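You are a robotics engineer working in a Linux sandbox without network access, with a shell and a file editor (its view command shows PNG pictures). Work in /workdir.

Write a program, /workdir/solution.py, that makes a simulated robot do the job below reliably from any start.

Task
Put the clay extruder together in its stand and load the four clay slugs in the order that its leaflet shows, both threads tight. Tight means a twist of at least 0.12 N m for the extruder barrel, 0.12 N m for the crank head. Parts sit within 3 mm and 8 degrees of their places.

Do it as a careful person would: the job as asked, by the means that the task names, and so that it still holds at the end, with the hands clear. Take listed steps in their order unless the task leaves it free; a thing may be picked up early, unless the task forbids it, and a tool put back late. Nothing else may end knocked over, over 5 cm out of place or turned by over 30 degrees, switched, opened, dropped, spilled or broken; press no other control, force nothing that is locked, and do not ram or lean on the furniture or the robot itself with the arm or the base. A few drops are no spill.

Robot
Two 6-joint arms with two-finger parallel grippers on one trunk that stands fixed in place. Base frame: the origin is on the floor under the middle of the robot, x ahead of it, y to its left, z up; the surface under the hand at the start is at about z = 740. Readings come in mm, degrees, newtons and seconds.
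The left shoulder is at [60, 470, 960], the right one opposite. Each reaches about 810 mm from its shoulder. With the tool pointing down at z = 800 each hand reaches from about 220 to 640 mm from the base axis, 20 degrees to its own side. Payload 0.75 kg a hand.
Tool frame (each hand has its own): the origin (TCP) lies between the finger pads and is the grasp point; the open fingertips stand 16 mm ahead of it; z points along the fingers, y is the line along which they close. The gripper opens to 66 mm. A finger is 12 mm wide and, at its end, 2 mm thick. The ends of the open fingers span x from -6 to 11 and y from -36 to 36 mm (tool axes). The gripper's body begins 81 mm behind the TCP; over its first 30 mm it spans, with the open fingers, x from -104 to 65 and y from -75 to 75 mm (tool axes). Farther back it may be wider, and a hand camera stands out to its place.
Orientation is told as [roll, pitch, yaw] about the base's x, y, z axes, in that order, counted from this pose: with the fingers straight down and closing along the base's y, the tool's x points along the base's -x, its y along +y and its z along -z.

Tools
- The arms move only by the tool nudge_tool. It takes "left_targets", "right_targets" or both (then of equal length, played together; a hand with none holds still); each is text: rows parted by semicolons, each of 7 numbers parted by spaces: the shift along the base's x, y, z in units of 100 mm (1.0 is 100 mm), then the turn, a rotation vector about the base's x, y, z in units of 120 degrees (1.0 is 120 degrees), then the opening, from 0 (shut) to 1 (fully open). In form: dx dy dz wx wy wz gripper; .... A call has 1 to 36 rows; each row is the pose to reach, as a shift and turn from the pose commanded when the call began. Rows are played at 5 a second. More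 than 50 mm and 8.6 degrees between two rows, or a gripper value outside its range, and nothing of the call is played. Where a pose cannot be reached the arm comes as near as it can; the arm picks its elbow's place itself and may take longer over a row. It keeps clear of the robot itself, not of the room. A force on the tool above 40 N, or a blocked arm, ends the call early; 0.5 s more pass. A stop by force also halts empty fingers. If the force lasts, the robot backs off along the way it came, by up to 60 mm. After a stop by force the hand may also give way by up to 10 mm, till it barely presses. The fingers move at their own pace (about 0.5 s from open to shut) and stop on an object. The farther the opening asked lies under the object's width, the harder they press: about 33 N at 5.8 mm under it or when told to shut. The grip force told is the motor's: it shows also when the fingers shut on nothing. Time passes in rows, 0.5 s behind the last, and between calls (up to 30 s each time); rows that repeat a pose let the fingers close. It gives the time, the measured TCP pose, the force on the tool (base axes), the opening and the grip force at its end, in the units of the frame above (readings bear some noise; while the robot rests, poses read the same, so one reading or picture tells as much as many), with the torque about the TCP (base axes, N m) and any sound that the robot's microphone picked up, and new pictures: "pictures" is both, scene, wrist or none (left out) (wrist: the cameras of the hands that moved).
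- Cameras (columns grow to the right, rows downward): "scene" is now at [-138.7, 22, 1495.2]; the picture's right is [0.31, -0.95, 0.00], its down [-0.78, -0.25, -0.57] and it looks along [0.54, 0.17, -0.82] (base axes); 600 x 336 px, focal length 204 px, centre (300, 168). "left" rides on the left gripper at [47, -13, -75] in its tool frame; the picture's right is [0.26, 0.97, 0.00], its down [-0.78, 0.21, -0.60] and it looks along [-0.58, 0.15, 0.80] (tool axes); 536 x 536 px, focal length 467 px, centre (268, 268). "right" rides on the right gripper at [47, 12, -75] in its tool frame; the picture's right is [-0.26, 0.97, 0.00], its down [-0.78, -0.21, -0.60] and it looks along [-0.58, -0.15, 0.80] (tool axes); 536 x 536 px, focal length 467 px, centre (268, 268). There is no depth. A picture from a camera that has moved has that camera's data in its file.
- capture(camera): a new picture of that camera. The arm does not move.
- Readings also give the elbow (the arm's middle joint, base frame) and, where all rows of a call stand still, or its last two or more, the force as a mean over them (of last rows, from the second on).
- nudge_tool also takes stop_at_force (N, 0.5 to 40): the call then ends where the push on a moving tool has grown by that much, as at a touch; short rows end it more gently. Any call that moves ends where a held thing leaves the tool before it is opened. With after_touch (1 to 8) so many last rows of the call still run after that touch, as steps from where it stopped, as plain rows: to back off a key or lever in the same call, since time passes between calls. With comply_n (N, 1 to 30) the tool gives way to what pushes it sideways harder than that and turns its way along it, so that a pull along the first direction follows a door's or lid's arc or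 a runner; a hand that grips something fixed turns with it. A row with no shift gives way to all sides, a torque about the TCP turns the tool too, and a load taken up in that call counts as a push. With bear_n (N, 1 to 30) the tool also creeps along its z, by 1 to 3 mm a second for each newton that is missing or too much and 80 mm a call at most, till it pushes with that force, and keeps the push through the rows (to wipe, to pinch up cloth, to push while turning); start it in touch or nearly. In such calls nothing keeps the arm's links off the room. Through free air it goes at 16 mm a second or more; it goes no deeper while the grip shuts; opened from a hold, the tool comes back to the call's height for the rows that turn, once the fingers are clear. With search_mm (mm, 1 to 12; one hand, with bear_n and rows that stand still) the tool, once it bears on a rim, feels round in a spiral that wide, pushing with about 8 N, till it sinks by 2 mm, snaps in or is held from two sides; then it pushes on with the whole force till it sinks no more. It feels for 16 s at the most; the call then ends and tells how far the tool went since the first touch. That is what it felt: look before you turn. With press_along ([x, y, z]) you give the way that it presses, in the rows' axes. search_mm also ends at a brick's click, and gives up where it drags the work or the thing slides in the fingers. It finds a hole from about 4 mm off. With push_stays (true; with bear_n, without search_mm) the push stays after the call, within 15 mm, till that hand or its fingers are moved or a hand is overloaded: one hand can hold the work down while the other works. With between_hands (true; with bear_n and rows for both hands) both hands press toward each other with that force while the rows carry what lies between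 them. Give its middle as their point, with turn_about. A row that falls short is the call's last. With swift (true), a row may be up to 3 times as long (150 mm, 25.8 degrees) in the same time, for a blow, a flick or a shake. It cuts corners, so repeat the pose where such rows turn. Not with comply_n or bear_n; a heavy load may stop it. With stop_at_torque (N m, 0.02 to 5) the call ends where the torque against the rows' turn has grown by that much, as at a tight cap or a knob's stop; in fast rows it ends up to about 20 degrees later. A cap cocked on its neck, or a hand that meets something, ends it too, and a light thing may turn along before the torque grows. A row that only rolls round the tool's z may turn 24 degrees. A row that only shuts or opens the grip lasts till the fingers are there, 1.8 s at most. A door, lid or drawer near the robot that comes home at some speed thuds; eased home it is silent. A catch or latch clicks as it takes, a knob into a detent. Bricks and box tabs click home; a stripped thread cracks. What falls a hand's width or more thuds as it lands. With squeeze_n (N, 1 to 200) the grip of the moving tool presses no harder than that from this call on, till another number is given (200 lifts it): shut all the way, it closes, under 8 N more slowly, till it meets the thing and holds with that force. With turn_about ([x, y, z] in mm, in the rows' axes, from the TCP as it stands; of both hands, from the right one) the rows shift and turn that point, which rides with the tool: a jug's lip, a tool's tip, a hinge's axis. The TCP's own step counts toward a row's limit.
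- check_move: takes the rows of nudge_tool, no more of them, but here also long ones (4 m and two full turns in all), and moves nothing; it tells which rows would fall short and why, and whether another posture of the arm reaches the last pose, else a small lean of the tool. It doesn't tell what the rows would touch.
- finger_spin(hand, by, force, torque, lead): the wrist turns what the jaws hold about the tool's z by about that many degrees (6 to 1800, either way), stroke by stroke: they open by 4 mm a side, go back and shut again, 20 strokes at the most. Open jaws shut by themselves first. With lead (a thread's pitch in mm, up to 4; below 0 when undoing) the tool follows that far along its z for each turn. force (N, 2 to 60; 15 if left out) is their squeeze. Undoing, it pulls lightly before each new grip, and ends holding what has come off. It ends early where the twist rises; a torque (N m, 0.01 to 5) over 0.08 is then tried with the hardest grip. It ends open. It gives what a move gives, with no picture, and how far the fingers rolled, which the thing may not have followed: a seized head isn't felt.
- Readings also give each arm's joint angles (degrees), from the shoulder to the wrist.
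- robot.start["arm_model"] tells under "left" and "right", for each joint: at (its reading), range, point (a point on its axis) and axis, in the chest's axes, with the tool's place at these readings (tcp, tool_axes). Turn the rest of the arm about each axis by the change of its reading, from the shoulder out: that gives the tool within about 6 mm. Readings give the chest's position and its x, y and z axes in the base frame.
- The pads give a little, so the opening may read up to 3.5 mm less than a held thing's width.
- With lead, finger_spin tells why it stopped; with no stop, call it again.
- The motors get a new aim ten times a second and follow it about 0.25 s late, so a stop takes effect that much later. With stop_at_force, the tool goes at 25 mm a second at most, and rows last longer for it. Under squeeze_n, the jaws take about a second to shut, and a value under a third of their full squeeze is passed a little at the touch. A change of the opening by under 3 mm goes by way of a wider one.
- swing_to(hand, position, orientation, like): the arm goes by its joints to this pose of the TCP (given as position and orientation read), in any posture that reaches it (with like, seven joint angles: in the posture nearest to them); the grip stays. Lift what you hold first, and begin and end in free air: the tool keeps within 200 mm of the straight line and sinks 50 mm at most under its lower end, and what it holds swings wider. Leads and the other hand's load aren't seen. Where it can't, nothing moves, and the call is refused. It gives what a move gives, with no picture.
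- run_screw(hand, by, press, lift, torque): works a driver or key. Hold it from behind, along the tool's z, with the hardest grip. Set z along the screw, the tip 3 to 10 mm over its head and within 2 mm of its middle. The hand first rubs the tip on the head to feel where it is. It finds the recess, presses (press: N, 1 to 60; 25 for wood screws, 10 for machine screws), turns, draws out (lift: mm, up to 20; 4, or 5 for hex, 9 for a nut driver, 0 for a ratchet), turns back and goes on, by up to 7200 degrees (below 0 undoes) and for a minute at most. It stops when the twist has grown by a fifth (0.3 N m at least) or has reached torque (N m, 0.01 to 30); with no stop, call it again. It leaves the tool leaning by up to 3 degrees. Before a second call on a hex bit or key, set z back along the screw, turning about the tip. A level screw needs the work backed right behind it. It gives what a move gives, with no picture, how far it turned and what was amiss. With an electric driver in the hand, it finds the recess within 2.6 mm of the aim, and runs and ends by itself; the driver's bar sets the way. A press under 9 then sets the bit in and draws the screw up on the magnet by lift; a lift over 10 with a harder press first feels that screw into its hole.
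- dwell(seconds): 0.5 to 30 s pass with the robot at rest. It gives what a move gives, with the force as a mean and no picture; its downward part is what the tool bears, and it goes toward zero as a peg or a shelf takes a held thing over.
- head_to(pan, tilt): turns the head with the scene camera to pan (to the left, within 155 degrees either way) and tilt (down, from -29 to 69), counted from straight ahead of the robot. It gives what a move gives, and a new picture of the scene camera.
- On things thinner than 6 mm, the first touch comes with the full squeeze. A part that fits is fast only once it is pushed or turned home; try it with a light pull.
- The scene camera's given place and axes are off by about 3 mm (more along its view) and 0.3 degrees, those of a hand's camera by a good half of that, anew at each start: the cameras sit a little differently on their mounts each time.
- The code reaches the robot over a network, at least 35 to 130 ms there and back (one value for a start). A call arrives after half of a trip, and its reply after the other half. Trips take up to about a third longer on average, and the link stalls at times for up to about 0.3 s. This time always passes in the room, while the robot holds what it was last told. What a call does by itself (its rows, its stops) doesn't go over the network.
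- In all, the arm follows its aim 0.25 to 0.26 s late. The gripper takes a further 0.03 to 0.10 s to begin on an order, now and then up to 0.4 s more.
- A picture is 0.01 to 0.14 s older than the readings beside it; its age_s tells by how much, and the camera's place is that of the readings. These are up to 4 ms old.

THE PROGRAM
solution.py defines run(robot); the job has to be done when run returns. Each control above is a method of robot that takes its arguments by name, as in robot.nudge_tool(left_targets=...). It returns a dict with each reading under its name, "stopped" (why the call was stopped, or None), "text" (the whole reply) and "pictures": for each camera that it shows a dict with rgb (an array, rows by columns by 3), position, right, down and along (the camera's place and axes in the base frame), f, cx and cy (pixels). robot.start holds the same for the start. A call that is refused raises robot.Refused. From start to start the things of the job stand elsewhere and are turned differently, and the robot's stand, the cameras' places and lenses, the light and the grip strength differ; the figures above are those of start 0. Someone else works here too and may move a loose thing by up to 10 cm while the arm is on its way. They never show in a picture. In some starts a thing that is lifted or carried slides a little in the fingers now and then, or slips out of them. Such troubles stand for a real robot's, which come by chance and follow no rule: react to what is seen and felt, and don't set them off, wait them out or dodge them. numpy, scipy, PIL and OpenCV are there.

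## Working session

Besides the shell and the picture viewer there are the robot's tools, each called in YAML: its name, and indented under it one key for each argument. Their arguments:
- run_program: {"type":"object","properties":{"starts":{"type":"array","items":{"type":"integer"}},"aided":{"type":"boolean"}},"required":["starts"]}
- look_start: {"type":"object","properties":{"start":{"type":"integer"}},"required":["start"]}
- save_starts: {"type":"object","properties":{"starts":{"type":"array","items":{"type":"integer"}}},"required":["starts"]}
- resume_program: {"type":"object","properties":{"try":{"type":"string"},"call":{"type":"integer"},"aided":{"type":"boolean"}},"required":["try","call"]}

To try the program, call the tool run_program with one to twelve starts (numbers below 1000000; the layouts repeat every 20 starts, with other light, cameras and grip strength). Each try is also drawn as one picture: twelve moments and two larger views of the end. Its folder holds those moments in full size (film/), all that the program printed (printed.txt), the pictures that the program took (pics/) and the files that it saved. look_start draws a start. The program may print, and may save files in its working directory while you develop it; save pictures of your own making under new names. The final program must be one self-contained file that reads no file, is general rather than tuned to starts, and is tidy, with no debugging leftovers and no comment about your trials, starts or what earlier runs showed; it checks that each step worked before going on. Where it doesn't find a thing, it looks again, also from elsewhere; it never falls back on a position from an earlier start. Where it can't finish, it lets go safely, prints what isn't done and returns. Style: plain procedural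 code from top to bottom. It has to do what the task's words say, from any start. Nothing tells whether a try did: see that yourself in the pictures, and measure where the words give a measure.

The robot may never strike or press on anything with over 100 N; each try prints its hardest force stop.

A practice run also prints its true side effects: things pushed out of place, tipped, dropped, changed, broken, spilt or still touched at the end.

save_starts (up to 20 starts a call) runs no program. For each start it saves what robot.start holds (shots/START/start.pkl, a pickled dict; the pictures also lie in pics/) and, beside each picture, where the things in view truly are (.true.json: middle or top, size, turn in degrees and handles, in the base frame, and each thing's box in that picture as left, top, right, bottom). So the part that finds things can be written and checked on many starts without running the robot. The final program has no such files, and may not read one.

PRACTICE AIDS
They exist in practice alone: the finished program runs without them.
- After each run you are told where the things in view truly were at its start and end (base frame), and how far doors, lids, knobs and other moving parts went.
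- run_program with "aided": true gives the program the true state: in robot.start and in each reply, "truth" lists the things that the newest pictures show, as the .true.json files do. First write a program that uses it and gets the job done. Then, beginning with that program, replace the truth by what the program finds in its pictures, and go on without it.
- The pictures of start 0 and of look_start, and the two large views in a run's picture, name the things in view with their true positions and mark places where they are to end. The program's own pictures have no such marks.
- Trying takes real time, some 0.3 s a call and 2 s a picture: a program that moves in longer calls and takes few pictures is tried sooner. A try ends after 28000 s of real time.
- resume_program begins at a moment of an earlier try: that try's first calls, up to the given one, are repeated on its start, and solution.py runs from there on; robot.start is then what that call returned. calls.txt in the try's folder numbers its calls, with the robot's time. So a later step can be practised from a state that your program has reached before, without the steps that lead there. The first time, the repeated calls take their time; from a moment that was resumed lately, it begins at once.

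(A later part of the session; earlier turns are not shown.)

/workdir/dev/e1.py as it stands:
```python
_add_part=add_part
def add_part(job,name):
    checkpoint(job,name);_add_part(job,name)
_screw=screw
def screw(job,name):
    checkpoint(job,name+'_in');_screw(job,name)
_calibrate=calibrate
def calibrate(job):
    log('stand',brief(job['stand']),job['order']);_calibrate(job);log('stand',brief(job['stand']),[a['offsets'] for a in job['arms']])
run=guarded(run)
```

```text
truly, at the start (base frame, mm): extruder nozzle middle [605.0, -53.0, 749.0], turned 104.0 degrees; die disc middle [402.0, -212.0, 757.0], turned -95.0 degrees; white clay slug middle [615.0, 21.0, 747.0], turned -88.0 degrees; brass piston middle [526.0, 121.0, 748.0], turned 21.0 degrees; extruder barrel middle [384.0, 6.0, 783.0], turned -38.0 degrees; crank head middle [456.0, 142.0, 779.0], turned 147.0 degrees; label middle [443.0, 323.0, 802.0], turned -90.0 degrees; label stand middle [445.0, 323.0, 771.0], turned -90.0 degrees; die rest middle [402.0, -212.0, 747.0], turned -95.0 degrees; extruder stand middle [475.0, -15.0, 765.0], turned -90.0 degrees; pink mailer right inner wall middle [393.0, 413.0, 741.0], turned to -0.0 degrees (shut 90.0, open 0.0); pink mailer right wall top middle [393.0, 444.0, 741.0], turned to -0.0 degrees (shut 90.0, open 0.0); oval teal stone middle [415.0, -335.0, 745.0], turned -90.0 degrees; pink mailer right outer wall middle [393.0, 475.0, 741.0], turned to -0.0 degrees (shut 90.0, open 0.0); small daisy stone middle [380.0, -382.0, 745.0], turned -70.0 degrees; pink mailer right front ear middle [315.0, 484.0, 741.0], turned to -0.0 degrees (shut 90.0, open 0.0)
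truly, at the end (base frame, mm): extruder nozzle middle [475.0, -15.0, 791.0], turned 88.0 degrees; brass piston middle [475.0, -16.0, 858.0], turned 85.0 degrees; extruder barrel middle [475.0, -15.0, 833.0], turned 22.0 degrees; crank head middle [475.0, -15.0, 904.0], turned -142.0 degrees; pink mailer right front ear middle [315.0, 484.0, 741.0], turned to -0.0 degrees (shut 90.0, open 0.0); label middle [443.0, 323.0, 802.0], turned -90.0 degrees; pink mailer right outer wall middle [393.0, 475.0, 741.0], turned to -0.0 degrees (shut 90.0, open 0.0); pink mailer right inner wall middle [393.0, 413.0, 741.0], turned to -0.0 degrees (shut 90.0, open 0.0); small daisy stone middle [380.0, -382.0, 745.0], turned -70.0 degrees; brass necklace middle [444.0, -540.0, 753.0], turned -90.0 degrees; pink mailer front wall middle [314.0, 585.0, 741.0], turned to 0.0 degrees (shut 90.0, open 0.0); setting pad middle [445.0, -540.0, 745.0], turned -90.0 degrees; pink mailer middle [393.0, 585.0, 741.0], turned -90.0 degrees; pink mailer right back ear middle [471.0, 484.0, 741.0], turned to 0.0 degrees (shut 90.0, open 0.0); purple teardrop stone middle [448.0, -384.0, 745.0], turned -115.0 degrees; label stand middle [445.0, 323.0, 771.0], turned -90.0 degrees
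truly, parts that move: pink mailer right inner wall turns from 90 (shut) to 0 (open) degrees: -0 at the start, -0 to -0 on the way, -0 at the end; pink mailer right wall top turns from 90 (shut) to 0 (open) degrees: -0 at the start, -0 to -0 on the way, -0 at the end; pink mailer right outer wall turns from 90 (shut) to 0 (open) degrees: -0 at the start, -0 to -0 on the way, -0 at the end; pink mailer right front ear turns from 90 (shut) to 0 (open) degrees: -0 at the start, -0 to -0 on the way, -0 at the end; pink mailer front wall turns from 90 (shut) to 0 (open) degrees: 0 at the start, 0 to 0 on the way, 0 at the end; pink mailer right back ear turns from 90 (shut) to 0 (open) degrees: 0 at the start, 0 to 0 on the way, 0 at the end; pink mailer back wall turns from 90 (shut) to 0 (open) degrees: -0 at the start, -0 to -0 on the way, -0 at the end; pink mailer right lid wing turns from 90 (shut) to 0 (open) degrees: 0 at the start, 0 to 0 on the way, 0 at the end
The extruder is put together and loaded, and both threads are tight.

start 226: the program ran to its end; ended at 1573 s after 759 calls; force stops 0; side effects: none; picture: runs/036_start226/film.png
truly, at the start (base frame, mm): extruder nozzle middle [442.0, -215.0, 749.0], turned 96.0 degrees; die disc middle [490.0, -130.0, 757.0], turned -59.0 degrees; purple clay slug middle [368.0, 71.0, 747.0], turned -134.0 degrees; white clay slug middle [333.0, 13.0, 747.0], turned 99.0 degrees; pink clay slug middle [554.0, -85.0, 747.0], turned 173.0 degrees; black clay slug middle [383.0, -14.0, 747.0], turned -7.0 degrees; brass piston middle [423.0, -123.0, 748.0], turned -178.0 degrees; extruder barrel middle [515.0, 192.0, 783.0], turned 13.0 degrees; crank head middle [440.0, 178.0, 779.0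], turned 131.0 degrees; oval teal stone middle [415.0, -285.0, 745.0], turned -90.0 degrees; die rest middle [490.0, -130.0, 747.0], turned -59.0 degrees; small daisy stone middle [380.0, -332.0, 745.0], turned -70.0 degrees; round yellow stone middle [480.0, -285.0, 745.0], turned -105.0 degrees; purple teardrop stone middle [448.0, -334.0, 745.0], turned -115.0 degrees; extruder stand middle [475.0, 35.0, 765.0], turned -90.0 degrees; square pink stone middle [515.0, -332.0, 745.0], turned -80.0 degrees
truly, at the end (base frame, mm): extruder nozzle middle [475.0, 35.0, 791.0], turned 148.0 degrees; extruder barrel middle [475.0, 35.0, 833.0], turned -34.0 degrees; crank head middle [475.0, 35.0, 904.0], turned 44.0 degrees; label middle [443.0, 373.0, 802.0], turned -90.0 degrees; pink mailer right inner wall middle [393.0, 463.0, 741.0], turned to -0.0 degrees (shut 90.0, open 0.0); pink mailer right front ear middle [315.0, 534.0, 741.0], turned to -0.0 degrees (shut 90.0, open 0.0); brass necklace middle [444.0, -490.0, 753.0], turned -90.0 degrees; pink mailer right outer wall middle [393.0, 525.0, 741.0], turned to -0.0 degrees (shut 90.0, open 0.0); label stand middle [445.0, 373.0, 771.0], turned -90.0 degrees; setting pad middle [445.0, -490.0, 745.0], turned -90.0 degrees; small daisy stone middle [380.0, -332.0, 745.0], turned -70.0 degrees; pink mailer right back ear middle [471.0, 534.0, 741.0], turned to 0.0 degrees (shut 90.0, open 0.0); pink mailer front wall middle [313.0, 635.0, 741.0], turned to 0.0 degrees (shut 90.0, open 0.0); purple teardrop stone middle [448.0, -334.0, 745.0], turned -115.0 degrees; pink mailer middle [393.0, 635.0, 741.0], turned -90.0 degrees; pink mailer back wall middle [473.0, 635.0, 741.0], turned to -0.0 degrees (shut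 90.0, open 0.0)
truly, parts that move: pink mailer right front ear turns from 90 (shut) to 0 (open) degrees: -0 at the start, -0 to -0 on the way, -0 at the end; pink mailer right inner wall turns from 90 (shut) to 0 (open) degrees: -0 at the start, -0 to -0 on the way, -0 at the end; pink mailer right outer wall turns from 90 (shut) to 0 (open) degrees: -0 at the start, -0 to -0 on the way, -0 at the end; pink mailer right back ear turns from 90 (shut) to 0 (open) degrees: 0 at the start, 0 to 0 on the way, 0 at the end; pink mailer front wall turns from 90 (shut) to 0 (open) degrees: 0 at the start, 0 to 0 on the way, 0 at the end; pink mailer right wall top turns from 90 (shut) to 0 (open) degrees: -0 at the start, -0 to -0 on the way, -0 at the end; pink mailer back wall turns from 90 (shut) to 0 (open) degrees: -0 at the start, -0 to -0 on the way, -0 at the end; pink mailer right lid wing turns from 90 (shut) to 0 (open) degrees: 0 at the start, 0 to 0 on the way, 0 at the end
barrel: the left arm was stopped: stopped in row 1 (left hand): the held thing left the tool; the commanded pose is now the measured one
purple: the purple is no longer where it was
The extruder is put together and loaded, and both threads are tight.

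start 228: the program ran to its end; ended at 1309 s after 596 calls; force stops 0; side effects: none; picture: runs/036_start228/film.png
truly, at the start (base frame, mm): extruder nozzle middle [450.0, -240.0, 749.0], turned 160.0 degrees; die disc middle [448.0, -144.0, 757.0], turned -111.0 degrees; pink clay slug middle [238.0, 15.0, 747.0], turned -72.0 degrees; brass piston middle [318.0, -143.0, 748.0], turned -168.0 degrees; extruder barrel middle [318.0, 116.0, 783.0], turned -175.0 degrees; crank head middle [425.0, 119.0, 779.0], turned 128.0 degrees; round yellow stone middle [380.0, -335.0, 745.0], turned -105.0 degrees; die rest middle [448.0, -144.0, 747.0], turned -111.0 degrees; square pink stone middle [415.0, -382.0, 745.0], turned -80.0 degrees; purple teardrop stone middle [348.0, -384.0, 745.0], turned -115.0 degrees; extruder stand middle [375.0, -15.0, 765.0], turned -90.0 degrees; small daisy stone middle [280.0, -382.0, 745.0], turned -70.0 degrees; label middle [343.0, 323.0, 802.0], turned -90.0 degrees; label stand middle [345.0, 323.0, 771.0], turned -90.0 degrees; extruder leaflet middle [623.0, -10.0, 873.0], turned -93.0 degrees; brass necklace middle [344.0, -540.0, 753.0], turned -90.0 degrees
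truly, at the end (base frame, mm): extruder nozzle middle [375.0, -15.0, 791.0], turned 147.0 degrees; extruder barrel middle [375.0, -15.0, 833.0], turned 150.0 degrees; crank head middle [375.0, -15.0, 904.0], turned 30.0 degrees; label middle [343.0, 323.0, 802.0], turned -90.0 degrees; brass necklace middle [344.0, -540.0, 753.0], turned -90.0 degrees; pink mailer right outer wall middle [293.0, 475.0, 741.0], turned to -0.0 degrees (shut 90.0, open 0.0); pink mailer right back ear middle [371.0, 484.0, 741.0], turned to 0.0 degrees (shut 90.0, open 0.0); pink mailer right wall top middle [293.0, 444.0, 741.0], turned to -0.0 degrees (shut 90.0, open 0.0); setting pad middle [345.0, -540.0, 745.0], turned -90.0 degrees; purple teardrop stone middle [348.0, -384.0, 745.0], turned -115.0 degrees; pink mailer right inner wall middle [293.0, 413.0, 741.0], turned to -0.0 degrees (shut 90.0, open 0.0); small daisy stone middle [280.0, -382.0, 745.0], turned -70.0 degrees; label stand middle [345.0, 323.0, 771.0], turned -90.0 degrees; square pink stone middle [415.0, -382.0, 745.0], turned -80.0 degrees; pink mailer right front ear middle [215.0, 484.0, 741.0], turned to -0.0 degrees (shut 90.0, open 0.0); pink mailer middle [293.0, 585.0, 741.0], turned -90.0 degrees
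truly, parts that move: pink mailer right outer wall turns from 90 (shut) to 0 (open) degrees: -0 at the start, -0 to -0 on the way, -0 at the end; pink mailer right back ear turns from 90 (shut) to 0 (open) degrees: 0 at the start, 0 to 0 on the way, 0 at the end; pink mailer right wall top turns from 90 (shut) to 0 (open) degrees: -0 at the start, -0 to -0 on the way, -0 at the end; pink mailer right inner wall turns from 90 (shut) to 0 (open) degrees: -0 at the start, -0 to -0 on the way, -0 at the end; pink mailer right front ear turns from 90 (shut) to 0 (open) degrees: -0 at the start, -0 to -0 on the way, -0 at the end; pink mailer right lid wing turns from 90 (shut) to 0 (open) degrees: 0 at the start, 0 to 0 on the way, 0 at the end; pink mailer back wall turns from 90 (shut) to 0 (open) degrees: -0 at the start, -0 to -0 on the way, -0 at the end; pink mailer lid turns from 90 (shut) to 0 (open) degrees: -0 at the start, -0 to -0 on the way, -0 at the end
The extruder is put together and loaded, and both threads are tight.

start 229: the program ran to its end; ended at 1662 s after 522 calls; force stops 0; side effects: none; picture: runs/036_start229/film.png
truly, at the start (base frame, mm): extruder nozzle middle [538.0, 118.0, 749.0], turned 51.0 degrees; die disc middle [540.0, -14.0, 757.0], turned -74.0 degrees; purple clay slug middle [370.0, 263.0, 747.0], turned -173.0 degrees; white clay slug middle [268.0, 174.0, 747.0], turned -45.0 degrees; black clay slug middle [556.0, 222.0, 747.0], turned 158.0 degrees; brass piston middle [336.0, 30.0, 748.0], turned 30.0 degrees; extruder barrel middle [341.0, -25.0, 783.0], turned 152.0 degrees; crank head middle [421.0, 242.0, 779.0], turned -178.0 degrees; extruder stand middle [425.0, 85.0, 765.0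], turned -90.0 degrees; label middle [393.0, 423.0, 802.0], turned -90.0 degrees; die rest middle [540.0, -14.0, 747.0], turned -74.0 degrees; oval teal stone middle [365.0, -235.0, 745.0], turned -90.0 degrees; label stand middle [395.0, 423.0, 771.0], turned -90.0 degrees; round yellow stone middle [430.0, -235.0, 745.0], turned -105.0 degrees; small daisy stone middle [330.0, -282.0, 745.0], turned -70.0 degrees; purple teardrop stone middle [398.0, -284.0, 745.0], turned -115.0 degrees
truly, at the end (base frame, mm): extruder nozzle middle [421.0, 68.0, 810.0], turned -70.0 degrees; purple clay slug middle [370.0, 263.0, 747.0], turned -173.0 degrees; white clay slug middle [268.0, 174.0, 747.0], turned -45.0 degrees; pink clay slug middle [262.0, 217.0, 747.0], turned -123.0 degrees; black clay slug middle [556.0, 222.0, 747.0], turned 158.0 degrees; brass piston middle [336.0, 30.0, 748.0], turned 30.0 degrees; extruder barrel middle [399.0, 40.0, 787.0], turned 145.0 degrees; crank head middle [421.0, 242.0, 779.0], turned -178.0 degrees; label middle [393.0, 423.0, 802.0], turned -90.0 degrees; label stand middle [395.0, 423.0, 771.0], turned -90.0 degrees; brass necklace middle [394.0, -440.0, 753.0], turned -90.0 degrees; pink mailer right inner wall middle [343.0, 513.0, 741.0], turned to -0.0 degrees (shut 90.0, open 0.0); setting pad middle [395.0, -440.0, 745.0], turned -90.0 degrees; pink mailer right wall top middle [343.0, 544.0, 741.0], turned to -0.0 degrees (shut 90.0, open 0.0); pink mailer right outer wall middle [343.0, 575.0, 741.0], turned to -0.0 degrees (shut 90.0, open 0.0); pink mailer right front ear middle [265.0, 584.0, 741.0], turned to -0.0 degrees (shut 90.0, open 0.0)
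truly, parts that move: pink mailer right inner wall turns from 90 (shut) to 0 (open) degrees: -0 at the start, -0 to -0 on the way, -0 at the end; pink mailer right wall top turns from 90 (shut) to 0 (open) degrees: -0 at the start, -0 to -0 on the way, -0 at the end; pink mailer right outer wall turns from 90 (shut) to 0 (open) degrees: -0 at the start, -0 to -0 on the way, -0 at the end; pink mailer right front ear turns from 90 (shut) to 0 (open) degrees: -0 at the start, -0 to -0 on the way, -0 at the end; pink mailer right back ear turns from 90 (shut) to 0 (open) degrees: 0 at the start, 0 to 0 on the way, 0 at the end; pink mailer front wall turns from 90 (shut) to 0 (open) degrees: 0 at the start, 0 to 0 on the way, 0 at the end; pink mailer right lid wing turns from 90 (shut) to 0 (open) degrees: 0 at the start, 0 to 0 on the way, 0 at the end
barrel: the left arm was stopped: stopped in row 3 (left hand): the held thing left the tool; the commanded pose is now the measured one
barrel: the barrel doesn't show in the stand
barrel: the barrel was not found
barrel: the barrel was not found
barrel: the barrel was not found
barrel: the barrel was not found
Stopped, because the barrel could not be put in its place. Not done: barrel, purple, white, pink, black, piston, crank.

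start 232: the program ran to its end; ended at 1058 s after 420 calls; force stops 0; side effects: none; picture: runs/036_start232/film.png
truly, at the start (base frame, mm): extruder nozzle middle [445.0, -150.0, 749.0], turned 69.0 degrees; die disc middle [274.0, -54.0, 757.0], turned -81.0 degrees; purple clay slug middle [265.0, 273.0, 747.0], turned -83.0 degrees; pink clay slug middle [359.0, -28.0, 747.0], turned -175.0 degrees; black clay slug middle [296.0, 232.0, 747.0], turned 62.0 degrees; brass piston middle [455.0, -61.0, 748.0], turned -90.0 degrees; extruder barrel middle [464.0, -3.0, 783.0], turned 84.0 degrees; crank head middle [377.0, 257.0, 779.0], turned -127.0 degrees; die rest middle [274.0, -54.0, 747.0], turned -81.0 degrees; label middle [343.0, 423.0, 802.0], turned -90.0 degrees; round yellow stone middle [380.0, -235.0, 745.0], turned -105.0 degrees; oval teal stone middle [315.0, -235.0, 745.0], turned -90.0 degrees; extruder stand middle [375.0, 85.0, 765.0], turned -90.0 degrees; label stand middle [345.0, 423.0, 771.0], turned -90.0 degrees; purple teardrop stone middle [348.0, -284.0, 745.0], turned -115.0 degrees; square pink stone middle [415.0, -282.0, 745.0], turned -80.0 degrees
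truly, at the end (base frame, mm): extruder nozzle middle [375.0, 85.0, 791.0], turned 150.0 degrees; brass piston middle [455.0, -61.0, 748.0], turned -90.0 degrees; extruder barrel middle [375.0, 85.0, 833.0], turned 54.0 degrees; crank head middle [377.0, 257.0, 779.0], turned -127.0 degrees; label middle [343.0, 423.0, 802.0], turned -90.0 degrees; label stand middle [345.0, 423.0, 771.0], turned -90.0 degrees; brass necklace middle [344.0, -440.0, 753.0], turned -90.0 degrees; setting pad middle [345.0, -440.0, 745.0], turned -90.0 degrees; pink mailer right inner wall middle [293.0, 513.0, 741.0], turned to -0.0 degrees (shut 90.0, open 0.0); pink mailer right wall top middle [293.0, 544.0, 741.0], turned to -0.0 degrees (shut 90.0, open 0.0); pink mailer right outer wall middle [293.0, 575.0, 741.0], turned to -0.0 degrees (shut 90.0, open 0.0); pink mailer right back ear middle [371.0, 584.0, 741.0], turned to 0.0 degrees (shut 90.0, open 0.0); pink mailer right front ear middle [215.0, 584.0, 741.0], turned to -0.0 degrees (shut 90.0, open 0.0); pink mailer right lid wing middle [453.0, 591.0, 741.0], turned to 0.0 degrees (shut 90.0, open 0.0); purple teardrop stone middle [348.0, -284.0, 745.0], turned -115.0 degrees; necklace leaflet middle [614.0, -440.0, 873.0], turned -90.0 degrees
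truly, parts that move: pink mailer right inner wall turns from 90 (shut) to 0 (open) degrees: -0 at the start, -0 to -0 on the way, -0 at the end; pink mailer right outer wall turns from 90 (shut) to 0 (open) degrees: -0 at the start, -0 to -0 on the way, -0 at the end; pink mailer right back ear turns from 90 (shut) to 0 (open) degrees: 0 at the start, 0 to 0 on the way, 0 at the end; pink mailer right front ear turns from 90 (shut) to 0 (open) degrees: -0 at the start, -0 to -0 on the way, -0 at the end; pink mailer right wall top turns from 90 (shut) to 0 (open) degrees: -0 at the start, -0 to -0 on the way, -0 at the end; pink mailer right lid wing turns from 90 (shut) to 0 (open) degrees: 0 at the start, 0 to 0 on the way, 0 at the end
black: the black is stuck in the mouth
black: the black is no longer where it was
black: the black is no longer where it was
black: the fingers did not close on the black
black: the black is no longer where it was
black: the black is no longer where it was
Stopped, because the black could not be put in its place. Not done: black, piston, crank.

start 234: the program ran to its end; ended at 1223 s after 618 calls; force stops 0; side effects: none; picture: runs/036_start234/film.png
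truly, at the start (base frame, mm): extruder nozzle middle [460.0, -272.0, 749.0], turned 77.0 degrees; die disc middle [381.0, -200.0, 757.0], turned -91.0 degrees; purple clay slug middle [410.0, 134.0, 747.0], turned -170.0 degrees; white clay slug middle [271.0, -35.0, 747.0], turned -134.0 degrees; black clay slug middle [450.0, 129.0, 747.0], turned 43.0 degrees; extruder barrel middle [307.0, -176.0, 783.0], turned -143.0 degrees; crank head middle [314.0, 55.0, 779.0], turned 13.0 degrees; die rest middle [381.0, -200.0, 747.0], turned -91.0 degrees; oval teal stone middle [365.0, -335.0, 745.0], turned -90.0 degrees; round yellow stone middle [430.0, -335.0, 745.0], turned -105.0 degrees; small daisy stone middle [330.0, -382.0, 745.0], turned -70.0 degrees; purple teardrop stone middle [398.0, -384.0, 745.0], turned -115.0 degrees; label middle [393.0, 323.0, 802.0], turned -90.0 degrees; square pink stone middle [465.0, -382.0, 745.0], turned -80.0 degrees; extruder stand middle [425.0, -15.0, 765.0], turned -90.0 degrees; label stand middle [395.0, 323.0, 771.0], turned -90.0 degrees
truly, at the end (base frame, mm): extruder nozzle middle [425.0, -15.0, 791.0], turned 87.0 degrees; extruder barrel middle [425.0, -15.0, 833.0], turned -145.0 degrees; crank head middle [425.0, -15.0, 904.0], turned -41.0 degrees; label middle [393.0, 323.0, 802.0], turned -90.0 degrees; pink mailer right outer wall middle [343.0, 475.0, 741.0], turned to -0.0 degrees (shut 90.0, open 0.0); brass necklace middle [394.0, -540.0, 753.0], turned -90.0 degrees; pink mailer right inner wall middle [343.0, 413.0, 741.0], turned to -0.0 degrees (shut 90.0, open 0.0); pink mailer right front ear middle [265.0, 484.0, 741.0], turned to -0.0 degrees (shut 90.0, open 0.0); small daisy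 stone middle [330.0, -382.0, 745.0], turned -70.0 degrees; setting pad middle [395.0, -540.0, 745.0], turned -90.0 degrees; purple teardrop stone middle [398.0, -384.0, 745.0], turned -115.0 degrees; pink mailer right back ear middle [421.0, 484.0, 741.0], turned to 0.0 degrees (shut 90.0, open 0.0); pink mailer middle [343.0, 585.0, 741.0], turned -90.0 degrees; label stand middle [395.0, 323.0, 771.0], turned -90.0 degrees; oval teal stone middle [365.0, -335.0, 745.0], turned -90.0 degrees; pink mailer front wall middle [263.0, 585.0, 741.0], turned to 0.0 degrees (shut 90.0, open 0.0)
truly, parts that move: pink mailer right outer wall turns from 90 (shut) to 0 (open) degrees: -0 at the start, -0 to -0 on the way, -0 at the end; pink mailer right inner wall turns from 90 (shut) to 0 (open) degrees: -0 at the start, -0 to -0 on the way, -0 at the end; pink mailer right front ear turns from 90 (shut) to 0 (open) degrees: -0 at the start, -0 to -0 on the way, -0 at the end; pink mailer right back ear turns from 90 (shut) to 0 (open) degrees: 0 at the start, 0 to 0 on the way, 0 at the end; pink mailer front wall turns from 90 (shut) to 0 (open) degrees: 0 at the start, 0 to 0 on the way, 0 at the end; pink mailer back wall turns from 90 (shut) to 0 (open) degrees: -0 at the start, -0 to -0 on the way, -0 at the end; pink mailer right wall top turns from 90 (shut) to 0 (open) degrees: -0 at the start, -0 to -0 on the way, -0 at the end; pink mailer right lid wing turns from 90 (shut) to 0 (open) degrees: 0 at the start, 0 to 0 on the way, 0 at the end
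The extruder is put together and loaded, and both threads are tight.

start 237: the program ran to its end; ended at 1881 s after 528 calls; force stops 0; side effects: none; picture: runs/036_start237/film.png
truly, at the start (base frame, mm): extruder nozzle middle [284.0, -110.0, 749.0], turned 69.0 degrees; die disc middle [380.0, -232.0, 757.0], turned -109.0 degrees; purple clay slug middle [519.0, -51.0, 747.0], turned 174.0 degrees; white clay slug middle [478.0, 200.0, 747.0], turned -57.0 degrees; pink clay slug middle [334.0, 46.0, 747.0], turned -67.0 degrees; black clay slug middle [460.0, 117.0, 747.0], turned -64.0 degrees; brass piston middle [342.0, 146.0, 748.0], turned -1.0 degrees; extruder barrel middle [528.0, -93.0, 783.0], turned 1.0 degrees; crank head middle [415.0, 123.0, 779.0], turned -1.0 degrees; label middle [393.0, 323.0, 802.0], turned -90.0 degrees; label stand middle [395.0, 323.0, 771.0], turned -90.0 degrees; extruder stand middle [425.0, -15.0, 765.0], turned -90.0 degrees; die rest middle [380.0, -232.0, 747.0], turned -109.0 degrees; pink mailer right inner wall middle [343.0, 413.0, 741.0], turned to -0.0 degrees (shut 90.0, open 0.0); oval teal stone middle [365.0, -335.0, 745.0], turned -90.0 degrees; small daisy stone middle [330.0, -382.0, 745.0], turned -70.0 degrees
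truly, at the end (base frame, mm): extruder nozzle middle [425.0, -15.0, 791.0], turned 30.0 degrees; white clay slug middle [478.0, 200.0, 747.0], turned -57.0 degrees; brass piston middle [342.0, 146.0, 748.0], turned -1.0 degrees; extruder barrel middle [528.0, -93.0, 783.0], turned 1.0 degrees; crank head middle [415.0, 123.0, 779.0], turned -1.0 degrees; label middle [393.0, 323.0, 802.0], turned -90.0 degrees; pink mailer right outer wall middle [343.0, 475.0, 741.0], turned to -0.0 degrees (shut 90.0, open 0.0); pink mailer right wall top middle [343.0, 444.0, 741.0], turned to -0.0 degrees (shut 90.0, open 0.0); brass necklace middle [394.0, -540.0, 753.0], turned -90.0 degrees; pink mailer right inner wall middle [343.0, 413.0, 741.0], turned to -0.0 degrees (shut 90.0, open 0.0); pink mailer right front ear middle [265.0, 484.0, 741.0], turned to -0.0 degrees (shut 90.0, open 0.0); small daisy stone middle [330.0, -382.0, 745.0], turned -70.0 degrees; setting pad middle [395.0, -540.0, 745.0], turned -90.0 degrees; pink mailer right back ear middle [421.0, 484.0, 741.0], turned to 0.0 degrees (shut 90.0, open 0.0); purple teardrop stone middle [398.0, -384.0, 745.0], turned -115.0 degrees; label stand middle [395.0, 323.0, 771.0], turned -90.0 degrees
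truly, parts that move: pink mailer right inner wall turns from 90 (shut) to 0 (open) degrees: -0 at the start, -0 to -0 on the way, -0 at the end; pink mailer right outer wall turns from 90 (shut) to 0 (open) degrees: -0 at the start, -0 to -0 on the way, -0 at the end; pink mailer right front ear turns from 90 (shut) to 0 (open) degrees: -0 at the start, -0 to -0 on the way, -0 at the end; pink mailer right back ear turns from 90 (shut) to 0 (open) degrees: 0 at the start, 0 to 0 on the way, 0 at the end; pink mailer right wall top turns from 90 (shut) to 0 (open) degrees: -0 at the start, -0 to -0 on the way, -0 at the end; pink mailer right lid wing turns from 90 (shut) to 0 (open) degrees: 0 at the start, 0 to 0 on the way, 0 at the end; pink mailer front wall turns from 90 (shut) to 0 (open) degrees: 0 at the start, 0 to 0 on the way, 0 at the end; pink mailer back wall turns from 90 (shut) to 0 (open) degrees: -0 at the start, -0 to -0 on the way, -0 at the end
die: the right arm was stopped: stopped in row 16 (right hand): the held thing left the tool; the commanded pose is now the measured one
die: the die doesn't show in the bore
die: the die was not found
die: the die was not found
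die: the die was not found
die: the die was not found
Stopped, because the die could not be put in its place. Not done: die, barrel, purple, white, pink, black, piston, crank.

start 238: the program ran to its end; ended at 1170 s after 304 calls; force stops 0; side effects: none; picture: runs/036_start238/film.png
truly, at the start (base frame, mm): extruder nozzle middle [549.0, -182.0, 749.0], turned -124.0 degrees; die disc middle [606.0, -36.0, 757.0], turned -101.0 degrees; purple clay slug middle [370.0, -64.0, 747.0], turned 85.0 degrees; white clay slug middle [408.0, 191.0, 747.0], turned 56.0 degrees; pink clay slug middle [322.0, 3.0, 747.0], turned 174.0 degrees; black clay slug middle [499.0, 194.0, 747.0], turned -72.0 degrees; brass piston middle [361.0, -126.0, 748.0], turned -28.0 degrees; extruder barrel middle [395.0, -235.0, 783.0], turned 67.0 degrees; crank head middle [555.0, 225.0, 779.0], turned 19.0 degrees; oval teal stone middle [415.0, -285.0, 745.0], turned -90.0 degrees; small daisy stone middle [380.0, -332.0, 745.0], turned -70.0 degrees; round yellow stone middle [480.0, -285.0, 745.0], turned -105.0 degrees; purple teardrop stone middle [448.0, -334.0, 745.0], turned -115.0 degrees; extruder stand middle [475.0, 35.0, 765.0], turned -90.0 degrees; square pink stone middle [515.0, -332.0, 745.0], turned -80.0 degrees; label middle [443.0, 373.0, 802.0], turned -90.0 degrees
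truly, at the end (base frame, mm): extruder nozzle middle [669.0, -259.0, 749.0], turned -7.0 degrees; white clay slug middle [408.0, 191.0, 747.0], turned 56.0 degrees; pink clay slug middle [322.0, 3.0, 747.0], turned 174.0 degrees; brass piston middle [361.0, -126.0, 748.0], turned -28.0 degrees; extruder barrel middle [395.0, -235.0, 783.0], turned 67.0 degrees; crank head middle [555.0, 225.0, 779.0], turned 19.0 degrees; label middle [443.0, 373.0, 802.0], turned -90.0 degrees; pink mailer right inner wall middle [393.0, 463.0, 741.0], turned to -0.0 degrees (shut 90.0, open 0.0); pink mailer right wall top middle [393.0, 494.0, 741.0], turned to -0.0 degrees (shut 90.0, open 0.0); pink mailer right front ear middle [315.0, 534.0, 741.0], turned to -0.0 degrees (shut 90.0, open 0.0); brass necklace middle [444.0, -490.0, 753.0], turned -90.0 degrees; pink mailer right outer wall middle [393.0, 525.0, 741.0], turned to -0.0 degrees (shut 90.0, open 0.0); setting pad middle [445.0, -490.0, 745.0], turned -90.0 degrees; label stand middle [445.0, 373.0, 771.0], turned -90.0 degrees; small daisy stone middle [380.0, -332.0, 745.0], turned -70.0 degrees; pink mailer right back ear middle [471.0, 534.0, 741.0], turned to 0.0 degrees (shut 90.0, open 0.0)
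truly, parts that move: pink mailer right inner wall turns from 90 (shut) to 0 (open) degrees: -0 at the start, -0 to -0 on the way, -0 at the end; pink mailer right front ear turns from 90 (shut) to 0 (open) degrees: -0 at the start, -0 to -0 on the way, -0 at the end; pink mailer right outer wall turns from 90 (shut) to 0 (open) degrees: -0 at the start, -0 to -0 on the way, -0 at the end; pink mailer right back ear turns from 90 (shut) to 0 (open) degrees: 0 at the start, 0 to 0 on the way, 0 at the end; pink mailer front wall turns from 90 (shut) to 0 (open) degrees: 0 at the start, 0 to 0 on the way, 0 at the end; pink mailer right wall top turns from 90 (shut) to 0 (open) degrees: -0 at the start, -0 to -0 on the way, -0 at the end; pink mailer right lid wing turns from 90 (shut) to 0 (open) degrees: 0 at the start, 0 to 0 on the way, 0 at the end
nozzle: the right arm was stopped: stopped in row 8 (right hand): the held thing left the tool; the commanded pose is now the measured one
nozzle: the nozzle was not found
nozzle: the nozzle was not found
nozzle: the nozzle was not found
nozzle: the nozzle was not found
nozzle: the nozzle was not found
Stopped, because the nozzle could not be put in its place. Not done: nozzle, die, barrel, purple, white, pink, black, piston, crank.

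start 239: the program ran to its end; ended at 1234 s after 577 calls; force stops 0; side effects: none; picture: runs/036_start239/film.png
truly, at the start (base frame, mm): extruder nozzle middle [520.0, -43.0, 749.0], turned -85.0 degrees; die disc middle [434.0, -112.0, 757.0], turned -77.0 degrees; purple clay slug middle [334.0, 310.0, 747.0], turned 129.0 degrees; white clay slug middle [263.0, -100.0, 747.0], turned -15.0 degrees; pink clay slug middle [507.0, 215.0, 747.0], turned 25.0 degrees; black clay slug middle [412.0, 207.0, 747.0], turned -100.0 degrees; brass piston middle [405.0, -34.0, 748.0], turned 134.0 degrees; extruder barrel middle [349.0, -110.0, 783.0], turned -124.0 degrees; crank head middle [413.0, 312.0, 779.0], turned 146.0 degrees; label middle [393.0, 423.0, 802.0], turned -90.0 degrees; label stand middle [395.0, 423.0, 771.0], turned -90.0 degrees; die rest middle [434.0, -112.0, 747.0], turned -77.0 degrees; extruder stand middle [425.0, 85.0, 765.0], turned -90.0 degrees; oval teal stone middle [365.0, -235.0, 745.0], turned -90.0 degrees; round yellow stone middle [430.0, -235.0, 745.0], turned -105.0 degrees; small daisy stone middle [330.0, -282.0, 745.0], turned -70.0 degrees
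truly, at the end (base frame, mm): extruder nozzle middle [425.0, 85.0, 791.0], turned -93.0 degrees; extruder barrel middle [425.0, 85.0, 833.0], turned -109.0 degrees; crank head middle [425.0, 85.0, 904.0], turned -137.0 degrees; label middle [393.0, 423.0, 802.0], turned -90.0 degrees; label stand middle [395.0, 423.0, 771.0], turned -90.0 degrees; brass necklace middle [394.0, -440.0, 753.0], turned -90.0 degrees; pink mailer right inner wall middle [343.0, 513.0, 741.0], turned to -0.0 degrees (shut 90.0, open 0.0); setting pad middle [395.0, -440.0, 745.0], turned -90.0 degrees; pink mailer right outer wall middle [343.0, 575.0, 741.0], turned to -0.0 degrees (shut 90.0, open 0.0); pink mailer right front ear middle [265.0, 584.0, 741.0], turned to -0.0 degrees (shut 90.0, open 0.0); pink mailer right back ear middle [421.0, 584.0, 741.0], turned to 0.0 degrees (shut 90.0, open 0.0); small daisy stone middle [330.0, -282.0, 745.0], turned -70.0 degrees; purple teardrop stone middle [398.0, -284.0, 745.0], turned -115.0 degrees; pink mailer right lid wing middle [503.0, 591.0, 741.0], turned to 0.0 degrees (shut 90.0, open 0.0); pink mailer middle [343.0, 685.0, 741.0], turned -90.0 degrees; pink mailer front wall middle [263.0, 685.0, 741.0], turned to 0.0 degrees (shut 90.0, open 0.0)
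truly, parts that move: pink mailer right inner wall turns from 90 (shut) to 0 (open) degrees: -0 at the start, -0 to -0 on the way, -0 at the end; pink mailer right wall top turns from 90 (shut) to 0 (open) degrees: -0 at the start, -0 to -0 on the way, -0 at the end; pink mailer right outer wall turns from 90 (shut) to 0 (open) degrees: -0 at the start, -0 to -0 on the way, -0 at the end; pink mailer right front ear turns from 90 (shut) to 0 (open) degrees: -0 at the start, -0 to -0 on the way, -0 at the end; pink mailer right back ear turns from 90 (shut) to 0 (open) degrees: 0 at the start, 0 to 0 on the way, 0 at the end; pink mailer right lid wing turns from 90 (shut) to 0 (open) degrees: 0 at the start, 0 to 0 on the way, 0 at the end; pink mailer front wall turns from 90 (shut) to 0 (open) degrees: 0 at the start, 0 to 0 on the way, 0 at the end
The extruder is put together and loaded, and both threads are tight.
```

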